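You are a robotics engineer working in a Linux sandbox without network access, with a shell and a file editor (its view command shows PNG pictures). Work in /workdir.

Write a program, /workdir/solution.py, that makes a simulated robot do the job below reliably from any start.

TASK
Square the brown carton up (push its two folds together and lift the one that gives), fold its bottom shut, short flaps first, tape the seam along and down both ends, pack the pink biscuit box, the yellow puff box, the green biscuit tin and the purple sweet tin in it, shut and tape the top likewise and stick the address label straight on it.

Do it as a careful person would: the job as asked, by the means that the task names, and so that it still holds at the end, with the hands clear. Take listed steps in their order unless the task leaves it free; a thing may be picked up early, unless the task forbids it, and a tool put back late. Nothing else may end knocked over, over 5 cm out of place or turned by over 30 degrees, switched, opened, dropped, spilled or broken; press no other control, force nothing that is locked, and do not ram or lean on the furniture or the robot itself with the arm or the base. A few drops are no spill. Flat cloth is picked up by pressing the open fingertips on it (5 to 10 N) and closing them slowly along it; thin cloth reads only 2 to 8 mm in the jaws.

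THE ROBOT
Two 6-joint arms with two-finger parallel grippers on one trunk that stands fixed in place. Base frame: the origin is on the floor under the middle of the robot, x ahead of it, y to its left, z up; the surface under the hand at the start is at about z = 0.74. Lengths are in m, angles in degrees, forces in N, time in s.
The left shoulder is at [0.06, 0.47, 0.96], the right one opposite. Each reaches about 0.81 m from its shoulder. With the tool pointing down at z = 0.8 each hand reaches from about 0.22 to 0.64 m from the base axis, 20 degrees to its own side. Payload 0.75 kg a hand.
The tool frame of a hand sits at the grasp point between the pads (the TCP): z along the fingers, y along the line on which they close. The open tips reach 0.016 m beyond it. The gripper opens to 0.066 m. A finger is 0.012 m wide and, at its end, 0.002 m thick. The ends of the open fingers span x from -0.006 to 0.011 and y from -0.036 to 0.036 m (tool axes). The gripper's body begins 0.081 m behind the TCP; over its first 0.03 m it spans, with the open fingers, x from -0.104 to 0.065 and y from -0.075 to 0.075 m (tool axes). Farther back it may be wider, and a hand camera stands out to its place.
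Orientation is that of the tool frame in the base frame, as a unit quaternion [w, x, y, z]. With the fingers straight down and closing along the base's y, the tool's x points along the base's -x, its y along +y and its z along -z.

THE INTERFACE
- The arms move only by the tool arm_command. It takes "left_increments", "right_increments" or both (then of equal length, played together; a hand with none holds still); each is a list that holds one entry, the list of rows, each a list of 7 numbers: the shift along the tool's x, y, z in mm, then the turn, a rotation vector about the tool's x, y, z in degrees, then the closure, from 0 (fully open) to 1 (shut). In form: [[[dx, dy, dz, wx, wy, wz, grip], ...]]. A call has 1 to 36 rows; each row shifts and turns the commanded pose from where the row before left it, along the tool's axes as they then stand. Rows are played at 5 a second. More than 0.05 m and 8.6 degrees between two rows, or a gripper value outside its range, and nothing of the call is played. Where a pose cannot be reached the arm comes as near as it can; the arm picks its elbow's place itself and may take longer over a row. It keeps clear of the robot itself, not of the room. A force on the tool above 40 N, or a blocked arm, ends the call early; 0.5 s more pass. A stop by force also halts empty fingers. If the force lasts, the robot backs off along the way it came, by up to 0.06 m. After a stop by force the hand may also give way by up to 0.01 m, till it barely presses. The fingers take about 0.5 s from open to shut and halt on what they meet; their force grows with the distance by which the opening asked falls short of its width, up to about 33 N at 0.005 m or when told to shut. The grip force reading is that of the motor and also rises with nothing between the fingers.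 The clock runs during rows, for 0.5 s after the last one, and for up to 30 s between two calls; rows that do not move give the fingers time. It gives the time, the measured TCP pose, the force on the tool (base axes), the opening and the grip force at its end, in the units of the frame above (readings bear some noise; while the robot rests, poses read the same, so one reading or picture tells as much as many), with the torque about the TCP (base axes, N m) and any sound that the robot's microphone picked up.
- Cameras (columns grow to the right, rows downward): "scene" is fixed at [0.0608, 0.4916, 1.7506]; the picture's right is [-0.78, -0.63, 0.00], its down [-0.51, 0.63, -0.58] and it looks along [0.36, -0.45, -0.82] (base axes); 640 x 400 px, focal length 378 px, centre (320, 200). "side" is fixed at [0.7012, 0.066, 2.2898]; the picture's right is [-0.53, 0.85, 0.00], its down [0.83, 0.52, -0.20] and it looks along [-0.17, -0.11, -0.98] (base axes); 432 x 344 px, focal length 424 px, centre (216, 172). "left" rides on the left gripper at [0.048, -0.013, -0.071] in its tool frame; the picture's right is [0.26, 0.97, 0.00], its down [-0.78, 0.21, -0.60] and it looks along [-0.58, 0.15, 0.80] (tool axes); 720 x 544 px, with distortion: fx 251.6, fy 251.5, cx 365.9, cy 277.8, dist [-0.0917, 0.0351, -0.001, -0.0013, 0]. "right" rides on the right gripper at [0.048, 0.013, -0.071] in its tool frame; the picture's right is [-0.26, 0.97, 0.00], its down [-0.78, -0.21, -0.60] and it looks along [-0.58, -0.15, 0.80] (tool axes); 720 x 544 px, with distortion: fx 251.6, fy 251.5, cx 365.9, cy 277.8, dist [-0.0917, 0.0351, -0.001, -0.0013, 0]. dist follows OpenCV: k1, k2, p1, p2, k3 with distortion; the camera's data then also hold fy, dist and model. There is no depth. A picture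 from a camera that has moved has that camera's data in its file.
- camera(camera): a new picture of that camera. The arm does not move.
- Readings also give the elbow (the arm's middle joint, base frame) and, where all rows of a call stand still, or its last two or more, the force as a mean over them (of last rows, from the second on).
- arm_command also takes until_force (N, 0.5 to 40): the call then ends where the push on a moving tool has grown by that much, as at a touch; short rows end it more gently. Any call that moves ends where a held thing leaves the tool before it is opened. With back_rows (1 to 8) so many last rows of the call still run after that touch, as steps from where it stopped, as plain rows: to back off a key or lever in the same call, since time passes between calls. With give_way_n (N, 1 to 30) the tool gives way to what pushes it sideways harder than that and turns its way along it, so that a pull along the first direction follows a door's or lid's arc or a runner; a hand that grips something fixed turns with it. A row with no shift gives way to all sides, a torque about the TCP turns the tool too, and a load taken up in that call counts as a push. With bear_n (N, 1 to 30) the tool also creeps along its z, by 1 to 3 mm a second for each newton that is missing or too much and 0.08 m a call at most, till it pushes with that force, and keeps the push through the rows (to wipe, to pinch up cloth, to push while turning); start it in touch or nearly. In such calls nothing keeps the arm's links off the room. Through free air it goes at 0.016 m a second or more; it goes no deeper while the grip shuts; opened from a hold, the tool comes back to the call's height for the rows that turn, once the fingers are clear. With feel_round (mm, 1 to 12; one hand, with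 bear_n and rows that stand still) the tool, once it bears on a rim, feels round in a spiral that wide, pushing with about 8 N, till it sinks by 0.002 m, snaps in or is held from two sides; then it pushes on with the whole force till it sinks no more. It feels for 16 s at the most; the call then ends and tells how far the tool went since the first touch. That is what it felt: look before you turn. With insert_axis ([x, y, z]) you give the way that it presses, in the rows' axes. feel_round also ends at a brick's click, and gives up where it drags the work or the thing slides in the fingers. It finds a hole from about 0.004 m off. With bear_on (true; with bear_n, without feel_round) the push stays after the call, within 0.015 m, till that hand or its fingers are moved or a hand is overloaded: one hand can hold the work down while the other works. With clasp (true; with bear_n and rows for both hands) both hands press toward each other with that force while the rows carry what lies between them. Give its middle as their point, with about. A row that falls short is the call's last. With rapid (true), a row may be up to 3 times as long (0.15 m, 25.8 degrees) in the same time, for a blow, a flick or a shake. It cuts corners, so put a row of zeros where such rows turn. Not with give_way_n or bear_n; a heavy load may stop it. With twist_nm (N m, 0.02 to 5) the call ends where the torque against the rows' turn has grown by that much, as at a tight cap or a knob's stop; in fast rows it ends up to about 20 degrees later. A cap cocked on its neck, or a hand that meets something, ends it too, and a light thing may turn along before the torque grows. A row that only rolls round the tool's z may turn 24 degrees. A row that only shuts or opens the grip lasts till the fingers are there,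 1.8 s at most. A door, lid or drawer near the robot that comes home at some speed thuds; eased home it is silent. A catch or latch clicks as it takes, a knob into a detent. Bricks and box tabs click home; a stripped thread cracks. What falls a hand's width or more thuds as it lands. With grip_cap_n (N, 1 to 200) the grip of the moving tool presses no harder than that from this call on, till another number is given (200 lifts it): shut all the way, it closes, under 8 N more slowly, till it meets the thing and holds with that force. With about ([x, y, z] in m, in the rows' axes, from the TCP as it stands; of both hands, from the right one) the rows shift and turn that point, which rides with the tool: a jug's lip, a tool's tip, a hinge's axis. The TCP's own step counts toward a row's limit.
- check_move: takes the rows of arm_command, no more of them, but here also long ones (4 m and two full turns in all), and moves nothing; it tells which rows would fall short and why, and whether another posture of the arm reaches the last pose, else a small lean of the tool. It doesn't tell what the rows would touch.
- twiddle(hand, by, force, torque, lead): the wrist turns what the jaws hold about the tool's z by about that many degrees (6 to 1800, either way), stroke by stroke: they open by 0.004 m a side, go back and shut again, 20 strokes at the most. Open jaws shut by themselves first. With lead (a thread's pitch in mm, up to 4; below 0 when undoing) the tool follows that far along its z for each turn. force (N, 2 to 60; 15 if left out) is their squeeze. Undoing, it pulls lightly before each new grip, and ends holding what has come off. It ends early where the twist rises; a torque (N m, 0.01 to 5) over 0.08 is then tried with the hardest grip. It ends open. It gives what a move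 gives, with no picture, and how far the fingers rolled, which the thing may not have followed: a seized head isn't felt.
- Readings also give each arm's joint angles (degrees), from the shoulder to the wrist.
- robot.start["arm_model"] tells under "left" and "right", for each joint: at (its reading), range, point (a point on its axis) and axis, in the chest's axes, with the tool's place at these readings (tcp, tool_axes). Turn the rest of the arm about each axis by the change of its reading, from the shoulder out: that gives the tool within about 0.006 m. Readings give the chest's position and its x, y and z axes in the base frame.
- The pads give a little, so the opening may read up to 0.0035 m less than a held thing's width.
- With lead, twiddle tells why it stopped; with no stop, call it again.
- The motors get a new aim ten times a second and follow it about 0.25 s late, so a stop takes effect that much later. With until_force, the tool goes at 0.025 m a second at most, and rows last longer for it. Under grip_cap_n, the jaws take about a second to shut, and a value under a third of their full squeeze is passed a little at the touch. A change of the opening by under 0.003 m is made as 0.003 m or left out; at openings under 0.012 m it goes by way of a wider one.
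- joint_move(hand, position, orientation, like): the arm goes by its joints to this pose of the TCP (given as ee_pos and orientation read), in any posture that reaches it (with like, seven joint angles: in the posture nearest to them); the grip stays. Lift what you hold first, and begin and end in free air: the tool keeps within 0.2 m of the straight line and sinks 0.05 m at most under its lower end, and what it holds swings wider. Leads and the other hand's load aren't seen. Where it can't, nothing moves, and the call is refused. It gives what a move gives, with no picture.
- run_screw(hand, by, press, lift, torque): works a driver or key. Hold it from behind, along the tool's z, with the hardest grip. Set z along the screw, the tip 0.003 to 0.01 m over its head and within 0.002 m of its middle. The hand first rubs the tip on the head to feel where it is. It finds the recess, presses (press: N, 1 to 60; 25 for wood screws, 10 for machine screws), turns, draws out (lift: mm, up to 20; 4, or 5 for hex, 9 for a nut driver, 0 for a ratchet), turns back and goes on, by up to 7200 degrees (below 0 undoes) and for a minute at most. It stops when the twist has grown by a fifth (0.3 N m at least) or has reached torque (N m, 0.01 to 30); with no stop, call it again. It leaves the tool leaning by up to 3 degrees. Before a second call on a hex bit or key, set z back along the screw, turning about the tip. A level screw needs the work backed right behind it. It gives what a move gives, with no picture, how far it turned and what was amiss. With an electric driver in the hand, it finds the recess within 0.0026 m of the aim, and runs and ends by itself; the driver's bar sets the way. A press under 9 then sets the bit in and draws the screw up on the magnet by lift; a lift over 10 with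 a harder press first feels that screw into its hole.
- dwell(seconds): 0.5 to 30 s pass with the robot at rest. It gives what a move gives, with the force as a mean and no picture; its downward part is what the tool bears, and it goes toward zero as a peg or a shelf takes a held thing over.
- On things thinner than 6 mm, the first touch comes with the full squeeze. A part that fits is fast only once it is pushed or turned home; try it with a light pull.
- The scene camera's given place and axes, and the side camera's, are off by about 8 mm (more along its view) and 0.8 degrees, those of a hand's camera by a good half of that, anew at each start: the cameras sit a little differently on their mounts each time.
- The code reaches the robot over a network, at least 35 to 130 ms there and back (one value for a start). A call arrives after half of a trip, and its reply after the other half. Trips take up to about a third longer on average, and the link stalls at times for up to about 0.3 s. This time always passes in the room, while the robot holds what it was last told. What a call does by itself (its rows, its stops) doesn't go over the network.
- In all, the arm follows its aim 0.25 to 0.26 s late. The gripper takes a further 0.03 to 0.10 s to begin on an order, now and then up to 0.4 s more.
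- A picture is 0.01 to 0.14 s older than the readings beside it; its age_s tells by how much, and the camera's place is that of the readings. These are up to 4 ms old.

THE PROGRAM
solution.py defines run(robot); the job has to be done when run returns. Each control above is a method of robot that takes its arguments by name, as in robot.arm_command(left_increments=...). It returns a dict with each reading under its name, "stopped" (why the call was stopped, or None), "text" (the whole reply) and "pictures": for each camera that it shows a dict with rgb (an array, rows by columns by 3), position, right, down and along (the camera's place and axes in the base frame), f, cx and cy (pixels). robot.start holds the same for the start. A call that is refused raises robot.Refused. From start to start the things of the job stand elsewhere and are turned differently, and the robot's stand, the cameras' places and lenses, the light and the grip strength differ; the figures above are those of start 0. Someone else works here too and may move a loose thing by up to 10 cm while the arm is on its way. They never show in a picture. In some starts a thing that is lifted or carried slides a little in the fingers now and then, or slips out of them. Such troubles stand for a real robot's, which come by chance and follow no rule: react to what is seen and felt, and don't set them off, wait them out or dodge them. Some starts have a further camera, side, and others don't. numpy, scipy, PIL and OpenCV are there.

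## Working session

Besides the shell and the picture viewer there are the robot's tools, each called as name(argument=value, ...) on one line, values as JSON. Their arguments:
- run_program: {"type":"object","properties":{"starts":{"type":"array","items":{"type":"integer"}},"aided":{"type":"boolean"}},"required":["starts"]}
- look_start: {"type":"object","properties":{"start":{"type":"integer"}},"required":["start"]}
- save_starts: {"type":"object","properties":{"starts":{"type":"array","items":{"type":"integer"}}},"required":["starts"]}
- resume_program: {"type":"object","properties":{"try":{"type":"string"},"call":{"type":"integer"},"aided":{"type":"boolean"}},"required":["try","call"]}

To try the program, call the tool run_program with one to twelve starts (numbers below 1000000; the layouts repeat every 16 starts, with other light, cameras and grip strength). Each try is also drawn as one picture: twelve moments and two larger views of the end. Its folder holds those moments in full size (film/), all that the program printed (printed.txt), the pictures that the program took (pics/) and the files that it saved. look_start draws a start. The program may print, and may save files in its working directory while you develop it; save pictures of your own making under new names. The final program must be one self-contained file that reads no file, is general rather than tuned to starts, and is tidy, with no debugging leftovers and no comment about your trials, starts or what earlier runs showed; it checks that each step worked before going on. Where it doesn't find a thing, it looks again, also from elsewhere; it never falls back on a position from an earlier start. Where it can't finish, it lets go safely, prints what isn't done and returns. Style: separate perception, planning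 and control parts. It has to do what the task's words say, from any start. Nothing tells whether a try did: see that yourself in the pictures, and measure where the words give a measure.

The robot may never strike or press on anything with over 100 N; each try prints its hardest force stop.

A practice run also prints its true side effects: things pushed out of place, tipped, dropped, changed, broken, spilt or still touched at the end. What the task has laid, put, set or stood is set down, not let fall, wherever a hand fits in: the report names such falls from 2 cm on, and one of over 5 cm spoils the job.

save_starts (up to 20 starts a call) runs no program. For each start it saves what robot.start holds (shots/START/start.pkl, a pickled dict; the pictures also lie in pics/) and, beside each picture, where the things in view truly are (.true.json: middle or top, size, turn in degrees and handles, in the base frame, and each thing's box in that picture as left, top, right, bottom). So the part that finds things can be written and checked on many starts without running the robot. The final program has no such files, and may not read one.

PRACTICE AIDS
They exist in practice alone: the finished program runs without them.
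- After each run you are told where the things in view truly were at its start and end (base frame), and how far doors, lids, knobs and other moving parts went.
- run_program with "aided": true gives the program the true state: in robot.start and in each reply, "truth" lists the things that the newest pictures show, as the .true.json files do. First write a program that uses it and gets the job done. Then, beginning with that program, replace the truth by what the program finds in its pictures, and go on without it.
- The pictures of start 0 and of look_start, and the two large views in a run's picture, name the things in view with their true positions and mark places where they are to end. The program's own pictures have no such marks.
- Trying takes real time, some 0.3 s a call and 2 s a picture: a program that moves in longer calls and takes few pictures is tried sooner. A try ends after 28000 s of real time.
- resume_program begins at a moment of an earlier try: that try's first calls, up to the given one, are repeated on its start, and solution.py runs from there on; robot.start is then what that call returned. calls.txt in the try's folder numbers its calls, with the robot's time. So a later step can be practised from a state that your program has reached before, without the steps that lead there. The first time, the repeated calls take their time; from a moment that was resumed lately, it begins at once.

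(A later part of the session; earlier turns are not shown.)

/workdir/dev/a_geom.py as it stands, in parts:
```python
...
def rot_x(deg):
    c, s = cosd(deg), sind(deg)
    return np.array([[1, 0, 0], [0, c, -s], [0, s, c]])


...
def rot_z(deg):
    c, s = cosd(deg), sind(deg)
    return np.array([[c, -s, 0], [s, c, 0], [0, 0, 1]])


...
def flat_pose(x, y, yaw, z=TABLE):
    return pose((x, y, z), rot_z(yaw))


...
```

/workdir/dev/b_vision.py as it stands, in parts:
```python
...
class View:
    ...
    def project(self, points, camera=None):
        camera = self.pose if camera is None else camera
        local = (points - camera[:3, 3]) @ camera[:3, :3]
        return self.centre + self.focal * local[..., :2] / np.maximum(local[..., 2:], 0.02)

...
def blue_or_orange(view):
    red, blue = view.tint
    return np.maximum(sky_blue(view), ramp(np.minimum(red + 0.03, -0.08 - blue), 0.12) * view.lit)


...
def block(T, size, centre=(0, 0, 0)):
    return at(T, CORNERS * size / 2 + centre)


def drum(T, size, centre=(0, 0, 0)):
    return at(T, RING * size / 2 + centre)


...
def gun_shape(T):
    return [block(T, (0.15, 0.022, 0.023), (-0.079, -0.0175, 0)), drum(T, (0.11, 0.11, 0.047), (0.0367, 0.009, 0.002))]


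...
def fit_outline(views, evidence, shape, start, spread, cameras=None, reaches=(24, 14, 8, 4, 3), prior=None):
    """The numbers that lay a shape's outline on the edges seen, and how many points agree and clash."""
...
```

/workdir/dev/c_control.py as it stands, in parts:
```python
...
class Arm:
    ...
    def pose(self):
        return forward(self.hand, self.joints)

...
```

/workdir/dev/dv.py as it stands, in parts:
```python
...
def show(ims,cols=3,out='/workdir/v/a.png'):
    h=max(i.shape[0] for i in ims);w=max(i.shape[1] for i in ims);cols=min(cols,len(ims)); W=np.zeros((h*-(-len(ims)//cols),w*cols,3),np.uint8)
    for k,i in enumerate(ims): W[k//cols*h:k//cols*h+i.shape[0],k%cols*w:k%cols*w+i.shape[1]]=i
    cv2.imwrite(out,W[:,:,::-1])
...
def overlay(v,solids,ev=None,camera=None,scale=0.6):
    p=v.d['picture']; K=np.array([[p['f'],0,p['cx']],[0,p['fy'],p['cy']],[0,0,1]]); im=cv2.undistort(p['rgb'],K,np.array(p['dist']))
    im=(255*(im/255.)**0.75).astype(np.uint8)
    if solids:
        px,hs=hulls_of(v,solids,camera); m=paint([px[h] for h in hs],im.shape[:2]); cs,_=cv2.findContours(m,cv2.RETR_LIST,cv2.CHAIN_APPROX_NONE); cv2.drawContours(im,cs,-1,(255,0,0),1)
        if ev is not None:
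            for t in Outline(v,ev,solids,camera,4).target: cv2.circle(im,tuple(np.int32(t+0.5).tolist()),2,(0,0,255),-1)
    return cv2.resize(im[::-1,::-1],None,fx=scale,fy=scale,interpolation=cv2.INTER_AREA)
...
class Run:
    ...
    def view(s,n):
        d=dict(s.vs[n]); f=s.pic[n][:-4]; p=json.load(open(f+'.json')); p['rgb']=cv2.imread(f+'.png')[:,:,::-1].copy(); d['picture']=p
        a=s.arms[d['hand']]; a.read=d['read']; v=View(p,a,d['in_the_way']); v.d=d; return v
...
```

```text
Trouble in trying to pack the pink biscuit box: stopped in row 8 (left hand): the held thing left the tool; the commanded pose is now the measured one
The carton is packed, taped and labelled.

start 141: the program ran to its end; ended at 933 s after 539 calls; force stops 0; side effects: none; picture: runs/111_start141/film.png
truly, at the start (base frame, m): brown carton middle [0.436, -0.028, 0.742], turned -121.0 degrees; pink biscuit box middle [0.422, 0.458, 0.766], turned -158.0 degrees; brown carton inside top [0.4, -0.007, 0.818], turned -121.0 degrees; yellow puff box middle [0.458, 0.369, 0.766], turned -158.0 degrees; green biscuit tin middle [0.322, 0.417, 0.766], turned -158.0 degrees; purple sweet tin middle [0.358, 0.328, 0.766], turned -158.0 degrees; address label middle [0.619, -0.408, 0.815], turned -88.0 degrees; brown carton back bottom flap middle [0.286, -0.113, 0.751], turned to 0.0 degrees (shut 90.0, open 0.0); brown carton front bottom flap middle [0.362, 0.016, 0.742], turned to 0.0 degrees (shut 90.0, open 0.0); brown carton left bottom flap middle [0.383, 0.044, 0.748], turned to 0.0 degrees (shut 90.0, open 0.0); brown carton back wall middle [0.36, -0.157, 0.751], turned to 178.0 degrees (shut 90.0, open 0.0); brown carton left wall middle [0.454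, 0.002, 0.748], turned to 2.0 degrees (shut 90.0, open 0.0); order board middle [0.398, 0.397, 0.744], turned -158.0 degrees; brown carton back top flap middle [0.435, -0.201, 0.751], turned to 0.0 degrees (shut 90.0, open 0.0); brown carton front top flap middle [0.511, -0.072, 0.742], turned to 0.0 degrees (shut 90.0, open 0.0); brown carton left top flap middle [0.525, -0.04, 0.748], turned to 0.0 degrees (shut 90.0, open 0.0)
truly, at the end (base frame, m): brown carton middle [0.446, 0.019, 0.79], turned -39.0 degrees; pink biscuit box middle [0.421, -0.015, 0.765], turned -39.0 degrees; brown carton inside top [0.397, -0.04, 0.748], turned -39.0 degrees; yellow puff box middle [0.377, -0.068, 0.765], turned -41.0 degrees; green biscuit tin middle [0.425, -0.018, 0.802], turned -104.0 degrees; purple sweet tin middle [0.386, -0.066, 0.802], turned -107.0 degrees; address label middle [0.379, -0.065, 0.84], turned 51.0 degrees; blue tape gun middle [0.416, -0.42, 0.769], turned 9.0 degrees; order board middle [0.398, 0.397, 0.744], turned -158.0 degrees; brown carton right top flap middle [0.456, -0.09, 0.829], turned to 97.8 degrees (shut 90.0, open 0.0); brown carton back top flap middle [0.378, -0.074, 0.838], turned to 90.5 degrees (shut 90.0, open 0.0); brown carton back wall middle [0.354, -0.104, 0.79], turned to 92.5 degrees (shut 90.0, open 0.0); brown carton right wall middle [0.486, -0.113, 0.79], turned to 87.5 degrees (shut 90.0, open 0.0); label feeder middle [0.645, -0.407, 0.777], turned -88.0 degrees; brown carton front top flap middle [0.421, -0.01, 0.838], turned to 90.4 degrees (shut 90.0, open 0.0); brown carton back bottom flap middle [0.378, -0.074, 0.742], turned to 90.0 degrees (shut 90.0, open 0.0)
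truly, parts that move: brown carton back bottom flap turns from 90 (shut) to 0 (open) degrees: 0 at the start, -1.4 to 90.5 on the way, 90 at the end; brown carton front bottom flap turns from 90 (shut) to 0 (open) degrees: 0 at the start, -1.3 to 90.4 on the way, 90 at the end; brown carton left bottom flap turns from 90 (shut) to 0 (open) degrees: 0 at the start, -0.9 to 165.8 on the way, 89.7 at the end; brown carton back wall turns from 90 (shut) to 0 (open) degrees: 178 at the start, 45 to 178 on the way, 92.5 at the end; brown carton left wall turns from 90 (shut) to 0 (open) degrees: 2 at the start, 2 to 135 on the way, 87.5 at the end; brown carton back top flap turns from 90 (shut) to 0 (open) degrees: 0 at the start, -68.2 to 90.5 on the way, 90.5 at the end; brown carton front top flap turns from 90 (shut) to 0 (open) degrees: 0 at the start, -54.8 to 90.4 on the way, 90.4 at the end; brown carton left top flap turns from 90 (shut) to 0 (open) degrees: 0 at the start, 0 to 168.2 on the way, 95.1 at the end
The carton is packed, taped and labelled.

start 129: the program ran to its end; ended at 953 s after 580 calls; force stops 0; side effects: none; picture: runs/111_start129/film.png
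truly, at the start (base frame, m): brown carton middle [0.481, 0.003, 0.742], turned -82.0 degrees; pink biscuit box middle [0.494, 0.381, 0.766], turned 162.0 degrees; brown carton inside top [0.439, -0.003, 0.818], turned -82.0 degrees; yellow puff box middle [0.465, 0.289, 0.766], turned 162.0 degrees; green biscuit tin middle [0.391, 0.413, 0.766], turned 162.0 degrees; purple sweet tin middle [0.362, 0.322, 0.766], turned 162.0 degrees; address label middle [0.674, -0.299, 0.815], turned -92.0 degrees; brown carton left bottom flap middle [0.394, 0.026, 0.748], turned to 0.0 degrees (shut 90.0, open 0.0); brown carton front bottom flap middle [0.395, -0.009, 0.742], turned to 0.0 degrees (shut 90.0, open 0.0); brown carton left wall middle [0.475, 0.038, 0.748], turned to 2.0 degrees (shut 90.0, open 0.0); order board middle [0.436, 0.348, 0.744], turned 162.0 degrees; brown carton back bottom flap middle [0.417, -0.158, 0.751], turned to 0.0 degrees (shut 90.0, open 0.0); brown carton back wall middle [0.502, -0.145, 0.751], turned to 178.0 degrees (shut 90.0, open 0.0); brown carton left top flap middle [0.557, 0.05, 0.748], turned to 0.0 degrees (shut 90.0, open 0.0); brown carton front top flap middle [0.566, 0.016, 0.742], turned to 0.0 degrees (shut 90.0, open 0.0); brown carton back top flap middle [0.588, -0.133, 0.751], turned to 0.0 degrees (shut 90.0, open 0.0)
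truly, at the end (base frame, m): brown carton middle [0.441, 0.021, 0.79], turned -39.0 degrees; pink biscuit box middle [0.417, -0.013, 0.765], turned 140.0 degrees; yellow puff box middle [0.373, -0.066, 0.765], turned 140.0 degrees; green biscuit tin middle [0.421, -0.018, 0.802], turned -148.0 degrees; purple sweet tin middle [0.38, -0.067, 0.802], turned -147.0 degrees; address label middle [0.379, -0.065, 0.84], turned 51.0 degrees; blue tape gun middle [0.464, -0.374, 0.769], turned 11.0 degrees; order board middle [0.436, 0.348, 0.744], turned 162.0 degrees; brown carton right top flap middle [0.451, -0.089, 0.83], turned to 95.8 degrees (shut 90.0, open 0.0); brown carton back top flap middle [0.373, -0.073, 0.838], turned to 90.4 degrees (shut 90.0, open 0.0); brown carton back wall middle [0.348, -0.102, 0.79], turned to 92.5 degrees (shut 90.0, open 0.0); brown carton right wall middle [0.481, -0.112, 0.79], turned to 87.5 degrees (shut 90.0, open 0.0); brown carton front top flap middle [0.417, -0.009, 0.838], turned to 90.4 degrees (shut 90.0, open 0.0); brown carton back bottom flap middle [0.373, -0.073, 0.742], turned to 90.0 degrees (shut 90.0, open 0.0); brown carton left top flap middle [0.339, 0.007, 0.831], turned to 94.1 degrees (shut 90.0, open 0.0); label feeder middle [0.7, -0.3, 0.777], turned -92.0 degrees
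truly, parts that move: brown carton left bottom flap turns from 90 (shut) to 0 (open) degrees: 0 at the start, -0.5 to 172 on the way, 89.7 at the end; brown carton front bottom flap turns from 90 (shut) to 0 (open) degrees: 0 at the start, -1.5 to 90.5 on the way, 90 at the end; brown carton left wall turns from 90 (shut) to 0 (open) degrees: 2 at the start, 2 to 135 on the way, 87.5 at the end; brown carton back bottom flap turns from 90 (shut) to 0 (open) degrees: 0 at the start, -1.6 to 90.5 on the way, 90 at the end; brown carton back wall turns from 90 (shut) to 0 (open) degrees: 178 at the start, 45 to 178 on the way, 92.5 at the end; brown carton left top flap turns from 90 (shut) to 0 (open) degrees: 0 at the start, 0 to 164.9 on the way, 94.1 at the end; brown carton front top flap turns from 90 (shut) to 0 (open) degrees: 0 at the start, -67.1 to 90.4 on the way, 90.4 at the end; brown carton back top flap turns from 90 (shut) to 0 (open) degrees: 0 at the start, -71 to 90.5 on the way, 90.4 at the end
Trouble in trying to pack the yellow puff box: stopped in row 6 (left hand): the held thing left the tool; the commanded pose is now the measured one
The carton is packed, taped and labelled.

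start 130: the program ran to its end; ended at 964 s after 593 calls; force stops 0; side effects: none; picture: runs/111_start130/film.png
truly, at the start (base frame, m): brown carton middle [0.45, 0.045, 0.742], turned -90.0 degrees; pink biscuit box middle [0.372, 0.39, 0.766], turned -90.0 degrees; brown carton inside top [0.407, 0.045, 0.818], turned -90.0 degrees; yellow puff box middle [0.468, 0.39, 0.766], turned -90.0 degrees; green biscuit tin middle [0.372, 0.282, 0.766], turned -90.0 degrees; purple sweet tin middle [0.468, 0.282, 0.766], turned -90.0 degrees; address label middle [0.654, -0.345, 0.815], turned -90.0 degrees; order board middle [0.42, 0.345, 0.744], turned -90.0 degrees; brown carton back bottom flap middle [0.363, -0.105, 0.751], turned to 0.0 degrees (shut 90.0, open 0.0); brown carton front bottom flap middle [0.363, 0.045, 0.742], turned to 0.0 degrees (shut 90.0, open 0.0); brown carton back wall middle [0.449, -0.105, 0.751], turned to 178.0 degrees (shut 90.0, open 0.0); brown carton left bottom flap middle [0.367, 0.08, 0.748], turned to 0.0 degrees (shut 90.0, open 0.0); brown carton left wall middle [0.45, 0.08, 0.748], turned to 2.0 degrees (shut 90.0, open 0.0); brown carton back top flap middle [0.536, -0.105, 0.751], turned to 0.0 degrees (shut 90.0, open 0.0); brown carton front top flap middle [0.536, 0.045, 0.742], turned to 0.0 degrees (shut 90.0, open 0.0); brown carton left top flap middle [0.532, 0.08, 0.748], turned to 0.0 degrees (shut 90.0, open 0.0)
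truly, at the end (base frame, m): brown carton middle [0.449, 0.018, 0.79], turned -39.0 degrees; pink biscuit box middle [0.427, -0.015, 0.765], turned -40.0 degrees; green biscuit tin middle [0.425, -0.023, 0.802], turned -39.0 degrees; purple sweet tin middle [0.387, -0.069, 0.802], turned -40.0 degrees; address label middle [0.39, -0.381, 0.945], turned 6.0 degrees; blue tape gun middle [0.454, -0.377, 0.769], turned 10.0 degrees; order board middle [0.42, 0.345, 0.744], turned -90.0 degrees; brown carton right top flap middle [0.459, -0.091, 0.831], turned to 94.0 degrees (shut 90.0, open 0.0); brown carton back top flap middle [0.381, -0.075, 0.838], turned to 90.4 degrees (shut 90.0, open 0.0); brown carton back wall middle [0.357, -0.105, 0.79], turned to 92.6 degrees (shut 90.0, open 0.0); brown carton right wall middle [0.489, -0.114, 0.79], turned to 87.4 degrees (shut 90.0, open 0.0); label feeder middle [0.68, -0.345, 0.777], turned -90.0 degrees; brown carton front top flap middle [0.425, -0.011, 0.838], turned to 90.3 degrees (shut 90.0, open 0.0); brown carton back bottom flap middle [0.381, -0.075, 0.742], turned to 90.0 degrees (shut 90.0, open 0.0); brown carton left top flap middle [0.347, 0.005, 0.832], turned to 93.9 degrees (shut 90.0, open 0.0); brown carton left wall middle [0.316, 0.028, 0.79], turned to 87.4 degrees (shut 90.0, open 0.0)
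truly, parts that move: brown carton back bottom flap turns from 90 (shut) to 0 (open) degrees: 0 at the start, -0.3 to 90.5 on the way, 90 at the end; brown carton front bottom flap turns from 90 (shut) to 0 (open) degrees: 0 at the start, -0.8 to 90.5 on the way, 90 at the end; brown carton back wall turns from 90 (shut) to 0 (open) degrees: 178 at the start, 45 to 178 on the way, 92.6 at the end; brown carton left bottom flap turns from 90 (shut) to 0 (open) degrees: 0 at the start, 0 to 164.2 on the way, 89.7 at the end; brown carton left wall turns from 90 (shut) to 0 (open) degrees: 2 at the start, 2 to 135 on the way, 87.4 at the end; brown carton back top flap turns from 90 (shut) to 0 (open) degrees: 0 at the start, -69.2 to 90.4 on the way, 90.4 at the end; brown carton front top flap turns from 90 (shut) to 0 (open) degrees: 0 at the start, -66.6 to 90.4 on the way, 90.3 at the end; brown carton left top flap turns from 90 (shut) to 0 (open) degrees: 0 at the start, 0 to 165.2 on the way, 93.9 at the end
Trouble in trying to stick the label on: out of reach
Trouble in trying to stick the label on: the address label is not seen
Trouble in trying to stick the label on: the address label is not seen
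Not done: stick the label on; take the hands away

start 131: the program ran to its end; ended at 438 s after 315 calls; force stops 0; side effects: none; picture: runs/111_start131/film.png
truly, at the start (base frame, m): brown carton middle [0.458, 0.082, 0.742], turned -90.0 degrees; pink biscuit box middle [0.492, 0.305, 0.766], turned 55.0 degrees; brown carton inside top [0.416, 0.082, 0.818], turned -90.0 degrees; yellow puff box middle [0.414, 0.36, 0.766], turned 55.0 degrees; green biscuit tin middle [0.555, 0.393, 0.766], turned 55.0 degrees; purple sweet tin middle [0.477, 0.448, 0.766], turned 55.0 degrees; address label middle [0.666, -0.426, 0.815], turned -98.0 degrees; brown carton back bottom flap middle [0.372, -0.068, 0.751], turned to 0.0 degrees (shut 90.0, open 0.0); brown carton back wall middle [0.458, -0.068, 0.751], turned to 178.0 degrees (shut 90.0, open 0.0); order board middle [0.479, 0.369, 0.744], turned 55.0 degrees; brown carton front bottom flap middle [0.372, 0.082, 0.742], turned to 0.0 degrees (shut 90.0, open 0.0); brown carton left bottom flap middle [0.376, 0.117, 0.748], turned to 0.0 degrees (shut 90.0, open 0.0); brown carton back top flap middle [0.544, -0.068, 0.751], turned to 0.0 degrees (shut 90.0, open 0.0); brown carton left wall middle [0.458, 0.117, 0.748], turned to 2.0 degrees (shut 90.0, open 0.0); brown carton front top flap middle [0.545, 0.082, 0.742], turned to 0.0 degrees (shut 90.0, open 0.0); brown carton left top flap middle [0.541, 0.117, 0.748], turned to 0.0 degrees (shut 90.0, open 0.0)
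truly, at the end (base frame, m): brown carton middle [0.355, -0.114, 0.864], turned -34.0 degrees; pink biscuit box middle [0.492, 0.305, 0.766], turned 55.0 degrees; brown carton inside top [0.398, -0.051, 0.906], turned -34.0 degrees; yellow puff box middle [0.414, 0.36, 0.766], turned 55.0 degrees; green biscuit tin middle [0.555, 0.393, 0.766], turned 55.0 degrees; purple sweet tin middle [0.477, 0.448, 0.766], turned 55.0 degrees; address label middle [0.666, -0.426, 0.815], turned -98.0 degrees; brown carton front bottom flap middle [0.372, -0.089, 0.935], turned to 53.4 degrees (shut 90.0, open 0.0); order board middle [0.479, 0.369, 0.744], turned 55.0 degrees; blue tape gun middle [0.531, -0.409, 0.769], turned -100.0 degrees; brown carton right bottom flap middle [0.463, -0.093, 0.902], turned to 99.1 degrees (shut 90.0, open 0.0); brown carton right wall middle [0.493, -0.115, 0.864], turned to 87.4 degrees (shut 90.0, open 0.0); brown carton front top flap middle [0.355, -0.114, 0.778], turned to 0.9 degrees (shut 90.0, open 0.0); brown carton right top flap middle [0.493, -0.115, 0.782], turned to -0.0 degrees (shut 90.0, open 0.0); brown carton back bottom flap middle [0.429, -0.016, 0.935], turned to 53.4 degrees (shut 90.0, open 0.0); brown carton left bottom flap middle [0.338, -0.012, 0.902], turned to 99.5 degrees (shut 90.0, open 0.0)
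truly, parts that move: brown carton back bottom flap turns from 90 (shut) to 0 (open) degrees: 0 at the start, 0 to 90.5 on the way, 53.4 at the end; brown carton back wall turns from 90 (shut) to 0 (open) degrees: 178 at the start, 45 to 178 on the way, 92.6 at the end; brown carton front bottom flap turns from 90 (shut) to 0 (open) degrees: 0 at the start, 0 to 90.6 on the way, 53.4 at the end; brown carton left bottom flap turns from 90 (shut) to 0 (open) degrees: 0 at the start, -0.1 to 170.9 on the way, 99.5 at the end; brown carton back top flap turns from 90 (shut) to 0 (open) degrees: 0 at the start, -0.1 to 2.7 on the way, 0.8 at the end; brown carton left wall turns from 90 (shut) to 0 (open) degrees: 2 at the start, 2 to 135 on the way, 87.4 at the end; brown carton front top flap turns from 90 (shut) to 0 (open) degrees: 0 at the start, -0.2 to 2.1 on the way, 0.9 at the end; brown carton left top flap turns from 90 (shut) to 0 (open) degrees: 0 at the start, 0 to 0 on the way, 0 at the end
Trouble in trying to tape the bottom: stopped in row 18 (right hand): the held thing left the tool; the commanded pose is now the measured one
Trouble in trying to tape the bottom: the tape gun is not seen
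Trouble in trying to tape the bottom: the handle of the tape gun is not in the fingers
Not done: tape the bottom; set the carton straight; turn it over; open its flaps wide; pack the pink biscuit box; pack the yellow puff box; pack the green biscuit tin; pack the purple sweet tin; fold the short flaps of the top; fold the long flaps of the top; tape the top; stick the label on; take the hands away

start 128: the program ran to its end; ended at 928 s after 538 calls; force stops 0; side effects: none; picture: runs/111_start128/film.png
truly, at the start (base frame, m): brown carton middle [0.378, -0.036, 0.742], turned -94.0 degrees; pink biscuit box middle [0.341, 0.322, 0.766], turned -27.0 degrees; brown carton inside top [0.336, -0.033, 0.818], turned -94.0 degrees; yellow puff box middle [0.384, 0.407, 0.766], turned -27.0 degrees; green biscuit tin middle [0.437, 0.273, 0.766], turned -27.0 degrees; purple sweet tin middle [0.481, 0.359, 0.766], turned -27.0 degrees; address label middle [0.613, -0.431, 0.815], turned -90.0 degrees; order board middle [0.403, 0.344, 0.744], turned -27.0 degrees; brown carton left bottom flap middle [0.299, 0.005, 0.748], turned to 0.0 degrees (shut 90.0, open 0.0); brown carton front bottom flap middle [0.292, -0.029, 0.742], turned to 0.0 degrees (shut 90.0, open 0.0); brown carton left wall middle [0.381, -0.001, 0.748], turned to 2.0 degrees (shut 90.0, open 0.0); brown carton back bottom flap middle [0.281, -0.179, 0.751], turned to 0.0 degrees (shut 90.0, open 0.0); brown carton back wall middle [0.367, -0.185, 0.751], turned to 178.0 degrees (shut 90.0, open 0.0); brown carton left top flap middle [0.463, -0.007, 0.748], turned to 0.0 degrees (shut 90.0, open 0.0); brown carton front top flap middle [0.464, -0.042, 0.742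], turned to 0.0 degrees (shut 90.0, open 0.0); brown carton back top flap middle [0.453, -0.192, 0.751], turned to 0.0 degrees (shut 90.0, open 0.0)
truly, at the end (base frame, m): brown carton middle [0.45, 0.018, 0.79], turned -38.0 degrees; pink biscuit box middle [0.428, -0.015, 0.765], turned -37.0 degrees; brown carton inside top [0.402, -0.043, 0.748], turned -38.0 degrees; yellow puff box middle [0.383, -0.069, 0.765], turned -38.0 degrees; green biscuit tin middle [0.429, -0.022, 0.802], turned 24.0 degrees; purple sweet tin middle [0.389, -0.071, 0.802], turned 24.0 degrees; address label middle [0.382, -0.064, 0.84], turned 53.0 degrees; blue tape gun middle [0.405, -0.422, 0.769], turned 9.0 degrees; order board middle [0.403, 0.344, 0.744], turned -27.0 degrees; brown carton right top flap middle [0.462, -0.091, 0.831], turned to 95.3 degrees (shut 90.0, open 0.0); brown carton back top flap middle [0.384, -0.077, 0.838], turned to 90.4 degrees (shut 90.0, open 0.0); brown carton back wall middle [0.36, -0.107, 0.79], turned to 92.5 degrees (shut 90.0, open 0.0); brown carton right wall middle [0.493, -0.114, 0.79], turned to 87.5 degrees (shut 90.0, open 0.0); label feeder middle [0.639, -0.431, 0.777], turned -90.0 degrees; brown carton front top flap middle [0.426, -0.012, 0.838], turned to 90.4 degrees (shut 90.0, open 0.0); brown carton back bottom flap middle [0.384, -0.077, 0.742], turned to 90.0 degrees (shut 90.0, open 0.0)
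truly, parts that move: brown carton left bottom flap turns from 90 (shut) to 0 (open) degrees: 0 at the start, -0.1 to 167.6 on the way, 89.7 at the end; brown carton front bottom flap turns from 90 (shut) to 0 (open) degrees: 0 at the start, 0 to 90.7 on the way, 90 at the end; brown carton left wall turns from 90 (shut) to 0 (open) degrees: 2 at the start, 2 to 135 on the way, 87.5 at the end; brown carton back bottom flap turns from 90 (shut) to 0 (open) degrees: 0 at the start, 0 to 90.7 on the way, 90 at the end; brown carton back wall turns from 90 (shut) to 0 (open) degrees: 178 at the start, 45 to 178 on the way, 92.5 at the end; brown carton left top flap turns from 90 (shut) to 0 (open) degrees: 0 at the start, 0 to 164.8 on the way, 96.2 at the end; brown carton front top flap turns from 90 (shut) to 0 (open) degrees: 0 at the start, -69.9 to 90.5 on the way, 90.4 at the end; brown carton back top flap turns from 90 (shut) to 0 (open) degrees: 0 at the start, -69.2 to 90.5 on the way, 90.4 at the end
The carton is packed, taped and labelled.

start 132: the program ran to its end; ended at 915 s after 551 calls; force stops 0; side effects: none; picture: runs/111_start132/film.png
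truly, at the start (base frame, m): brown carton middle [0.497, 0.041, 0.742], turned -128.0 degrees; pink biscuit box middle [0.5, 0.385, 0.766], turned 125.0 degrees; brown carton inside top [0.463, 0.067, 0.818], turned -128.0 degrees; yellow puff box middle [0.422, 0.329, 0.766], turned 125.0 degrees; green biscuit tin middle [0.438, 0.473, 0.766], turned 125.0 degrees; purple sweet tin middle [0.359, 0.417, 0.766], turned 125.0 degrees; address label middle [0.663, -0.33, 0.815], turned -89.0 degrees; order board middle [0.435, 0.394, 0.744], turned 125.0 degrees; brown carton back bottom flap middle [0.337, -0.025, 0.751], turned to 0.0 degrees (shut 90.0, open 0.0); brown carton back wall middle [0.405, -0.078, 0.751], turned to 178.0 degrees (shut 90.0, open 0.0); brown carton back top flap middle [0.473, -0.13, 0.751], turned to 0.0 degrees (shut 90.0, open 0.0); brown carton front bottom flap middle [0.428, 0.094, 0.742], turned to 0.0 degrees (shut 90.0, open 0.0); brown carton left bottom flap middle [0.453, 0.119, 0.748], turned to 0.0 degrees (shut 90.0, open 0.0); brown carton left wall middle [0.518, 0.069, 0.748], turned to 2.0 degrees (shut 90.0, open 0.0); brown carton front top flap middle [0.565, -0.012, 0.742], turned to 0.0 degrees (shut 90.0, open 0.0); brown carton left top flap middle [0.583, 0.018, 0.748], turned to 0.0 degrees (shut 90.0, open 0.0)
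truly, at the end (base frame, m): brown carton middle [0.454, 0.021, 0.79], turned -39.0 degrees; pink biscuit box middle [0.433, -0.011, 0.765], turned 140.0 degrees; yellow puff box middle [0.387, -0.066, 0.765], turned 140.0 degrees; green biscuit tin middle [0.434, -0.014, 0.802], turned 174.0 degrees; purple sweet tin middle [0.395, -0.064, 0.802], turned 171.0 degrees; address label middle [0.389, -0.063, 0.84], turned 51.0 degrees; blue tape gun middle [0.473, -0.419, 0.769], turned 12.0 degrees; order board middle [0.435, 0.394, 0.744], turned 125.0 degrees; brown carton right top flap middle [0.464, -0.088, 0.831], turned to 94.6 degrees (shut 90.0, open 0.0); brown carton back top flap middle [0.386, -0.072, 0.838], turned to 90.4 degrees (shut 90.0, open 0.0); brown carton back wall middle [0.362, -0.102, 0.79], turned to 92.5 degrees (shut 90.0, open 0.0); brown carton right wall middle [0.495, -0.111, 0.79], turned to 87.5 degrees (shut 90.0, open 0.0); label feeder middle [0.689, -0.329, 0.777], turned -89.0 degrees; brown carton front top flap middle [0.43, -0.008, 0.838], turned to 90.4 degrees (shut 90.0, open 0.0); brown carton back bottom flap middle [0.386, -0.072, 0.742], turned to 90.0 degrees (shut 90.0, open 0.0); brown carton left top flap middle [0.352, 0.008, 0.831], turned to 94.3 degrees (shut 90.0, open 0.0)
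truly, parts that move: brown carton back bottom flap turns from 90 (shut) to 0 (open) degrees: 0 at the start, -0.8 to 90.4 on the way, 90 at the end; brown carton back wall turns from 90 (shut) to 0 (open) degrees: 178 at the start, 45 to 178 on the way, 92.5 at the end; brown carton back top flap turns from 90 (shut) to 0 (open) degrees: 0 at the start, -72 to 90.5 on the way, 90.4 at the end; brown carton front bottom flap turns from 90 (shut) to 0 (open) degrees: 0 at the start, -0.8 to 90.4 on the way, 90 at the end; brown carton left bottom flap turns from 90 (shut) to 0 (open) degrees: 0 at the start, -0.5 to 163.1 on the way, 89.7 at the end; brown carton left wall turns from 90 (shut) to 0 (open) degrees: 2 at the start, 2 to 135 on the way, 87.5 at the end; brown carton front top flap turns from 90 (shut) to 0 (open) degrees: 0 at the start, -69.3 to 90.4 on the way, 90.4 at the end; brown carton left top flap turns from 90 (shut) to 0 (open) degrees: 0 at the start, 0 to 163 on the way, 94.3 at the end
The carton is packed, taped and labelled.

start 140: the program ran to its end; ended at 998 s after 637 calls; force stops 0; side effects: post label is still touched; post label does not stay where it was left; picture: runs/111_start140/film.png
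truly, at the start (base frame, m): brown carton middle [0.423, -0.004, 0.742], turned -90.0 degrees; pink biscuit box middle [0.318, 0.374, 0.766], turned -38.0 degrees; brown carton inside top [0.381, -0.004, 0.818], turned -90.0 degrees; yellow puff box middle [0.378, 0.449, 0.766], turned -38.0 degrees; green biscuit tin middle [0.403, 0.307, 0.766], turned -38.0 degrees; purple sweet tin middle [0.463, 0.382, 0.766], turned -38.0 degrees; address label middle [0.619, -0.403, 0.815], turned -93.0 degrees; brown carton left bottom flap middle [0.34, 0.031, 0.748], turned to 0.0 degrees (shut 90.0, open 0.0); brown carton front bottom flap middle [0.336, -0.004, 0.742], turned to 0.0 degrees (shut 90.0, open 0.0); brown carton left wall middle [0.423, 0.031, 0.748], turned to 2.0 degrees (shut 90.0, open 0.0); order board middle [0.383, 0.383, 0.744], turned -38.0 degrees; brown carton back bottom flap middle [0.336, -0.154, 0.751], turned to 0.0 degrees (shut 90.0, open 0.0); brown carton back wall middle [0.423, -0.154, 0.751], turned to 178.0 degrees (shut 90.0, open 0.0); brown carton left top flap middle [0.505, 0.031, 0.748], turned to 0.0 degrees (shut 90.0, open 0.0); brown carton front top flap middle [0.509, -0.004, 0.742], turned to 0.0 degrees (shut 90.0, open 0.0); brown carton back top flap middle [0.509, -0.154, 0.751], turned to 0.0 degrees (shut 90.0, open 0.0)
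truly, at the end (base frame, m): brown carton middle [0.454, 0.021, 0.79], turned -40.0 degrees; pink biscuit box middle [0.426, -0.01, 0.765], turned -40.0 degrees; yellow puff box middle [0.385, -0.065, 0.765], turned -40.0 degrees; green biscuit tin middle [0.432, -0.02, 0.802], turned 7.0 degrees; purple sweet tin middle [0.394, -0.068, 0.802], turned 12.0 degrees; address label middle [0.394, -0.381, 0.951], turned -41.0 degrees; blue tape gun middle [0.41, -0.423, 0.769], turned 12.0 degrees; order board middle [0.383, 0.383, 0.744], turned -38.0 degrees; brown carton right top flap middle [0.462, -0.089, 0.83], turned to 97.0 degrees (shut 90.0, open 0.0); brown carton back top flap middle [0.384, -0.071, 0.838], turned to 90.4 degrees (shut 90.0, open 0.0); brown carton back wall middle [0.36, -0.1, 0.79], turned to 92.6 degrees (shut 90.0, open 0.0); brown carton right wall middle [0.492, -0.113, 0.79], turned to 87.4 degrees (shut 90.0, open 0.0); label feeder middle [0.645, -0.404, 0.777], turned -93.0 degrees; brown carton front top flap middle [0.43, -0.008, 0.838], turned to 90.3 degrees (shut 90.0, open 0.0); brown carton left top flap middle [0.352, 0.009, 0.829], turned to 97.2 degrees (shut 90.0, open 0.0); brown carton back bottom flap middle [0.384, -0.071, 0.742], turned to 90.0 degrees (shut 90.0, open 0.0)
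truly, parts that move: brown carton left bottom flap turns from 90 (shut) to 0 (open) degrees: 0 at the start, 0 to 167.7 on the way, 89.7 at the end; brown carton front bottom flap turns from 90 (shut) to 0 (open) degrees: 0 at the start, -0.9 to 90.5 on the way, 90 at the end; brown carton left wall turns from 90 (shut) to 0 (open) degrees: 2 at the start, 2 to 135 on the way, 87.4 at the end; brown carton back bottom flap turns from 90 (shut) to 0 (open) degrees: 0 at the start, -0.7 to 90.5 on the way, 90 at the end; brown carton back wall turns from 90 (shut) to 0 (open) degrees: 178 at the start, 45 to 178 on the way, 92.6 at the end; brown carton left top flap turns from 90 (shut) to 0 (open) degrees: 0 at the start, 0 to 168.8 on the way, 97.2 at the end; brown carton front top flap turns from 90 (shut) to 0 (open) degrees: 0 at the start, -69.1 to 90.5 on the way, 90.3 at the end; brown carton back top flap turns from 90 (shut) to 0 (open) degrees: 0 at the start, -73.8 to 90.5 on the way, 90.4 at the end
Trouble in trying to pack the green biscuit tin: stopped in row 7 (left hand): the held thing left the tool; the commanded pose is now the measured one
Trouble in trying to stick the label on: out of reach
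Trouble in trying to stick the label on: the address label is not seen
Trouble in trying to stick the label on: the address label is not seen
Not done: stick the label on; take the hands away
```

```bash
cd /workdir/dev; ./sm; grep -h hanging ../runs/111*/log.txt
```

```text
111_start128/ == 18 take the hands away | end 538 927.8  pops 1 drags 1 raises 1 snaps 2 label 1.0 [-27. 7. 1.]
111_start129/ == 18 take the hands away | end 580 953.1  pops 1 drags 1 raises 1 snaps 2 label 0.0 [-32. 5. 1.]
 TROUBLE 380 stopped in row 6 (left hand): the held thing left the tool
111_start130/ == 17 stick the label on | end 593 963.7  pops 1 drags 0 raises 1 snaps 2 label -45.0 [-266. -204. 106.]
 TROUBLE 491 out of reach [('lay_label', 1877), ('approach', 1260), ('travel', 1256), ('swing', 1240)]
 TROUBLE 538 the address label is not seen [('take_label', 1859), ('see_thing', 1397)]
 TROUBLE 584 the address label is not seen [('take_label', 1859), ('see_thing', 1397)]
111_start131/ == 6 tape the bottom | end 315 437.8  pops 1 drags 1 raises 1 snaps 0 
 TROUBLE 251 stopped in row 18 (right hand): the held thing left the tool
 TROUBLE 285 the tape gun is not seen [('tidy_gun', 1656), ('see_thing', 1397)]
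 TROUBLE 306 the handle of the tape gun is not in the fingers [('tidy_gun', 1665)]
111_start132/ == 18 take the hands away | end 551 915.4  pops 1 drags 1 raises 1 snaps 7 label 0.0 [-28. -1. 1.]
111_start133/ == 18 take the hands away | end 541 928.5  pops 1 drags 1 raises 1 snaps 2 label 0.0 [-24. 4. 1.]
111_start135/ == 18 take the hands away | end 550 878.2  pops 1 drags 1 raises 1 snaps 2 label 0.0 [-28. 6. 1.]
111_start137/ == 18 take the hands away | end 559 897.4  pops 1 drags 1 raises 1 snaps 2 label 1.0 [-33. 5. 1.]
 TROUBLE 344 stopped in row 8 (left hand): the held thing left the tool
111_start140/ == 17 stick the label on | end 637 998.0  pops 1 drags 1 raises 1 snaps 2 label -1.0 [-264. -212. 112.]
 TROUBLE 378 stopped in row 7 (left hand): the held thing left the tool
 TROUBLE 535 out of reach [('lay_label', 1877), ('approach', 1260), ('travel', 1256), ('swing', 1240)]
 TROUBLE 582 the address label is not seen [('take_label', 1859), ('see_thing', 1397)]
 TROUBLE 628 the address label is not seen [('take_label', 1859), ('see_thing', 1397)]
111_start141/ == 18 take the hands away | end 539 932.8  pops 1 drags 1 raises 1 snaps 2 label 0.0 [-29. 5. 1.]
    hanging 512 (50, 0, 30) [-0.   0.2  0.2]
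    hanging 554 (48, 0, 30) [-0.   1.3  0.1]
    hanging 525 (46, 1, 30) [ 0.  -0.8  0.7]
    hanging 515 (49, 0, 30) [ 0.   0.6 -0.1]
    hanging 524 (51, 0, 30) [-0.   1.5  0.2]
    hanging 533 (47, 0, 30) [-0.   0.2  1. ]
    hanging 513 (53, 0, 30) [-0.   1.4  0.2]
```

```bash
cd /workdir/dev; for s in 130 140; do grep -B3 -A2 "TROUBLE.*out of reach" ../runs/111_start$s/log.txt | cut -c1-330; done; cat > q10.py <<'E'
exec(open('dv.py').read())
for s,a in ((130,491),(140,535)):
    R=Run(f'111_start{s}'); print(R.arms['right'].offsets.round(1))
    for n,t,w,r,H in R.rec:
        if a-2<=n<=a: print(n,w,r,H['right']['q'].round(),H['right']['goal'][:3,3])
E
python3 q10.py; sed -n '/^== 6/,$p' ../runs/111_start131/log.txt | grep -v "^ *carton" | cut -c1-150 | uniq | head -50
```

```text
    thing 484 address label (array([ 0.651, -0.348,  0.815]), 0) true [0.654, -0.345, 0.815] yaw -90.0 tilt 0
  > lay_label  call 490 t=841
      ! 491 844.2 right hand out of reach, approached as far as the arm can: row 10 (row 10: the arm can't take that pose from this posture; short by 0.011 m and 1.0 degrees)
  TROUBLE 491 out of reach [('lay_label', 1877), ('approach', 1260), ('travel', 1256), ('swing', 1240)]
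    491  l p [0.327 0.067 1.008] err [ 2.2 -0.4  0.3] F [-0.8, 0.7, 1.2] w 0.066
    491  r p [ 0.548 -0.247  1.199] err [0. 0. 0.] F [0.1, 2.1, -0.6] w 0.0
    thing 528 address label (array([ 0.615, -0.405,  0.815]), -3) true [0.619, -0.403, 0.815] yaw -93.0 tilt 0
  > lay_label  call 534 t=876
      ! 535 878.7 right hand out of reach, approached as far as the arm can: row 10 (row 10: the arm can't take that pose from this posture; short by 0.006 m and 1.0 degrees)
  TROUBLE 535 out of reach [('lay_label', 1877), ('approach', 1260), ('travel', 1256), ('swing', 1240)]
    535  l p [0.329 0.071 1.007] err [ 1.3 -1.2 -0.2] F [-0.5, 1.2, -0.1] w 0.066
    535  r p [ 0.46  -0.601  1.23 ] err [0. 0. 0.] F [0.4, 1.4, -1.2] w 0.0
[-0.7  0.  -0.   1.2  1.6 -0.3]
489 ('take_label', 1865) (None, 10) [ 18.  26. 110.  58. -17.  43.] [ 0.599 -0.35   0.875]
490 ('take_label', 1866) (None, 10) [ 20.  20. 117.  31. -41.  69.] [ 0.596 -0.35   0.968]
491 ('lay_label', 1877) ('out of reach', 32) [ 24.  -4. 101.  62.   2.  40.] [ 0.548 -0.247  1.199]
[-0.2 -0.4  0.7  0.2  0.9  2.1]
533 ('take_label', 1865) (None, 10) [ 12.  20. 121.  38. -19.  62.] [ 0.563 -0.405  0.875]
534 ('take_label', 1866) (None, 10) [ 14.  14. 128.  24. -44.  76.] [ 0.56  -0.405  0.968]
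535 ('lay_label', 1877) ('out of reach', 20) [-18. -26. 119.  53.   0.  88.] [ 0.46  -0.601  1.23 ]
== 6 tape the bottom
  > tape_seam  call 230 t=327
  > tidy_gun  call 230 t=327
  > take_gun  call 240 t=336
    thing 243 tape gun (array([ 0.467, -0.4  ,  0.769]), 12) true [0.459, -0.405, 0.769] yaw 11.0 tilt 0
    thing 247 tape gun (array([ 0.463, -0.4  ,  0.769]), 11) true [0.459, -0.405, 0.769] yaw 11.0 tilt 0
      ! 251 358.2 stopped in row 18 (right hand): the held thing left the tool; the commanded pose is now the measured one
  TROUBLE 251 stopped in row 18 (right hand): the held thing left the tool; the commanded pose is now the measured one [('take_gun', 1632), ('move', 1
    251  l p [ 0.358 -0.02   0.934] err [-1.5 -2.8  4. ] F [-1.3, 1.9, 6.5] w 0.0657
    251  r p [ 0.482 -0.407  0.918] err [0. 0. 0.] F [-1.2, 0.2, 0.9] w 0.0
  > let_go  call 251 t=358
  > park  call 259 t=368
== 6 tape the bottom
  > tape_seam  call 261 t=374
  > tidy_gun  call 261 t=374
    thing 264 tape gun None true [0.514, -0.398, 0.786] yaw -90.0 tilt 90
    thing 267 tape gun None true [0.514, -0.398, 0.786] yaw -90.0 tilt 90
    thing 270 tape gun None true [0.514, -0.398, 0.786] yaw -90.0 tilt 90
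    thing 273 tape gun None true [0.514, -0.398, 0.786] yaw -90.0 tilt 90
    thing 276 tape gun None true [0.514, -0.398, 0.786] yaw -90.0 tilt 90
    thing 279 tape gun None true [0.514, -0.398, 0.786] yaw -90.0 tilt 90
    thing 282 tape gun None true [0.514, -0.398, 0.786] yaw -90.0 tilt 90
    thing 285 tape gun None true [0.514, -0.398, 0.786] yaw -90.0 tilt 90
  TROUBLE 285 the tape gun is not seen [('tidy_gun', 1656), ('see_thing', 1397)]
    285  l p [0.393 0.347 1.018] err [-0.6 -1.7  9.6] F [1.9, -0.9, 0.0] w 0.0659
    285  r p [ 0.486 -0.415  1.009] err [ 0.3 -1.2  1.1] F [1.1, 0.6, 1.5] w 0.0659
  > let_go  call 285 t=399
  > park  call 293 t=408
== 6 tape the bottom
  > tape_seam  call 294 t=410
  > tidy_gun  call 294 t=410
    thing 297 tape gun None true [0.514, -0.398, 0.786] yaw -90.0 tilt 90
    thing 300 tape gun None true [0.514, -0.398, 0.786] yaw -90.0 tilt 90
    thing 303 tape gun (array([ 0.539, -0.4  ,  0.769]), -86) true [0.514, -0.398, 0.786] yaw -90.0 tilt 90
  TROUBLE 306 the handle of the tape gun is not in the fingers [('tidy_gun', 1665), ('require', 1312)]
    306  l p [0.393 0.344 1.018] err [-0.9 -4.6 10.3] F [2.0, -0.3, 0.0] w 0.0659
    306  r p [ 0.523 -0.363  0.777] err [ 5.2 -1.4  6.7] F [-0.4, 0.8, 15.2] w 0.038
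  > let_go  call 306 t=425
  > park  call 314 t=435
end 315 437.8 mid [ 0.4   -0.053  0.864] yaw 56.0 tilt 90 bbf=53 btf~1 bw~93 fbf=53 ftf=1 lbf=100 ltf~0 lw~87 rbf=99 rtf=-0 rw=87 
```

```bash
cd /workdir/dev; rm -f ../v/a.png; cat > q10.py <<'E'
exec(open('dv.py').read())
R=Run('111_start131'); ims=[overlay(R.view(n),None,scale=0.5) for n in (243,264,267,276)]; show(ims,2); print(R.vs[264]['truth']['blue tape gun'])
E
python3 q10.py
```

```text
{'name': 'blue tape gun', 'centre': [0.514, -0.398, 0.786], 'size': [0.307, 0.125, 0.058], 'yaw': -90.0, 'tilt': 90, 'foot_top_z': [0.706, 0.865], 'handles': [[0.514, -0.307, 0.758]], 'at': 375.5}
```

View /workdir/v/a.png

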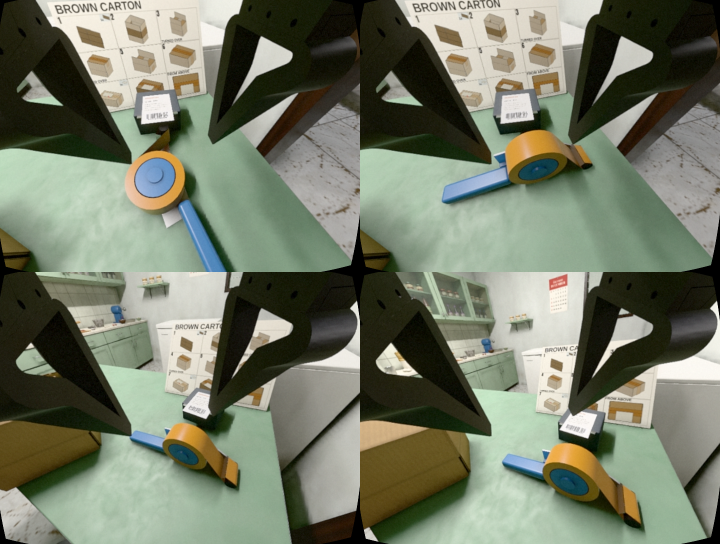

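```bash
cd /workdir/dev; rm -f ../v/a.png; cat > q10.py <<'E'
exec(open('dv.py').read())
R=Run('111_start131'); ims=[]
def crop(v,T,S):
    im=overlay(v,S,scale=1); c=np.int32(np.array([719,543])-v.project(T[:3,3])); c=np.clip(c,(160,110),(560,434)); return cv2.resize(im[c[1]-110:c[1]+110,c[0]-160:c[0]+160],None,fx=1.4,fy=1.4)
def S(T): return gun_shape(T)+[drum(T,(0.022,0.022,0.05),(0.14,-0.051,-0.003))]
T=flat_pose(0.514,-0.398,-90,0.786)@pose(R=rot_x(90)@rot_z(6))
for n in (264,276,279): ims.append(crop(R.view(n),T,S(T)))
T=flat_pose(0.459,-0.405,11,0.769); v=R.view(243); ims.append(crop(v,T,S(T)))
show(ims,2)
E
python3 q10.py
```

```text
(no output)
```

View /workdir/v/a.png

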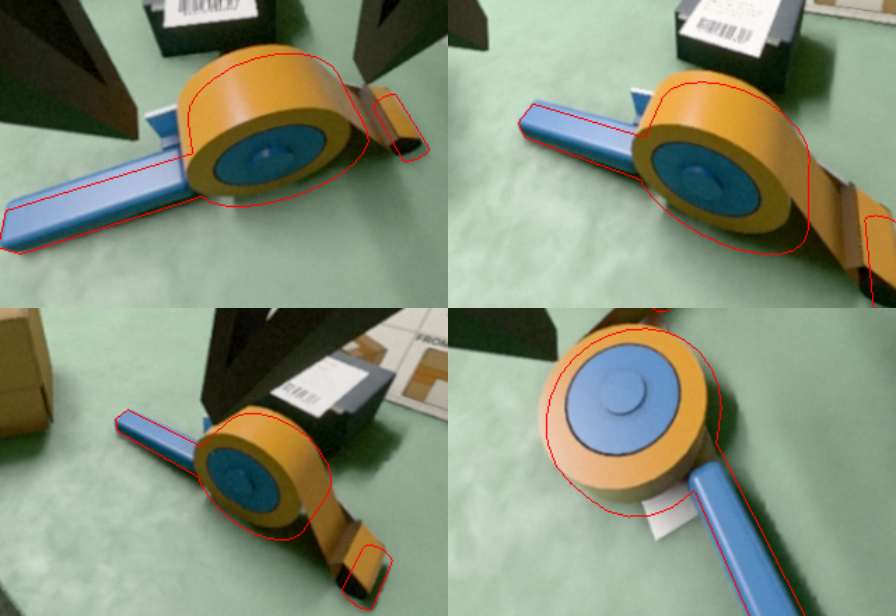

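```bash
cd /workdir/dev; rm -f ../v/a.png; cat > q12.py <<'E'
exec(open('dv.py').read())
R=Run('111_start131'); V=[R.view(n) for n in (264,267,270,276,279,282)]; F=[R.view(243)]
def parts(T,g):
    l,w,t,hx,hy,hz,d,wd,rx,ry,rz=g
    return [block(T,(l,w,t),(hx,hy,hz)),drum(T,(d,d,wd),(rx,ry,rz)),block(T@pose((0.11,-0.01,rz),rot_z(-42)),(0.07,0.002,wd))]
g0=[0.15,0.022,0.03,-0.079,-0.0175,0,0.106,0.047,0.0367,0.009,0.002]
Tf=lambda n:flat_pose(*n[:3],n[3])@pose(R=rot_x(90)@rot_z(n[4]))
sh=lambda n:parts(Tf(n),n[5:])
n,a,c=fit_outline(V,[blue_or_orange(v) for v in V],sh,[0.514,-0.398,-90,0.786,6]+g0,[0.01,0.01,3,0.002,2]+[0.004,0.001,0.005,0.001,0.0005,0.003,0.005,0.004,0.004,0.008,0.004],reaches=(14,8,6,4,3,3))
print(n.round(4).tolist(),a,c)
def crop(v,T,S):
    im=overlay(v,S,scale=1); c=np.int32(np.array([719,543])-v.project(T[:3,3])); c=np.clip(c,(160,110),(560,434)); return cv2.resize(im[c[1]-110:c[1]+110,c[0]-160:c[0]+160],None,fx=1.2,fy=1.2)
ims=[crop(v,Tf(n),sh(n)) for v in (V[0],V[3])]
for r in ('111_start131','111_start128','111_start132','111_start135'):
  R=Run(r); k=[int(l.split()[1]) for l in open(R.d+'log.txt') if 'thing' in l and 'gun' in l][:3]; vs=[R.view(i) for i in k]; t=R.vs[k[1]]['truth']['blue tape gun']
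  sh2=lambda m:parts(flat_pose(*m[:3],0.769),m[3:])[:2]
  m,a,c=fit_outline(vs,[blue_or_orange(v) for v in vs],sh2,[*t['centre'][:2],t['yaw'],*n[5:]],[0.01,0.01,3]+[0.004,0.002,0,0.001,0.0005,0,0.005,0,0.004,0.005,0],reaches=(14,8,6,4,3,3)); print(m.round(4).tolist(),a,c,t['centre'],t['yaw'])
show(ims,2)
E
python3 q12.py
```

```text
[0.5215, -0.3943, -89.3039, 0.7858, 7.1882, 0.1486, 0.0216, 0.0259, -0.0788, -0.0175, -0.0009, 0.1087, 0.0469, 0.0336, 0.0127, 0.0024] 418 66
[0.4672, -0.3998, 12.2355, 0.1477, 0.0215, 0.0259, -0.0787, -0.0175, -0.0009, 0.1099, 0.0469, 0.0333, 0.0088, 0.0024] 191 22 [0.459, -0.405, 0.769] 11.0
[0.4083, -0.4223, 8.9727, 0.1484, 0.0217, 0.0259, -0.0788, -0.0175, -0.0009, 0.1102, 0.0469, 0.0328, 0.0102, 0.0024] 206 10 [0.41, -0.42, 0.769] 10.0
[0.4585, -0.4212, 10.1695, 0.1485, 0.0213, 0.0259, -0.0788, -0.0175, -0.0009, 0.1111, 0.0469, 0.033, 0.0096, 0.0024] 218 27 [0.46, -0.42, 0.769] 10.0
[0.3656, -0.3954, 6.7847, 0.1485, 0.0215, 0.0259, -0.0788, -0.0175, -0.0009, 0.1111, 0.0469, 0.034, 0.0097, 0.0024] 213 8 [0.361, -0.394, 0.769] 8.0
```

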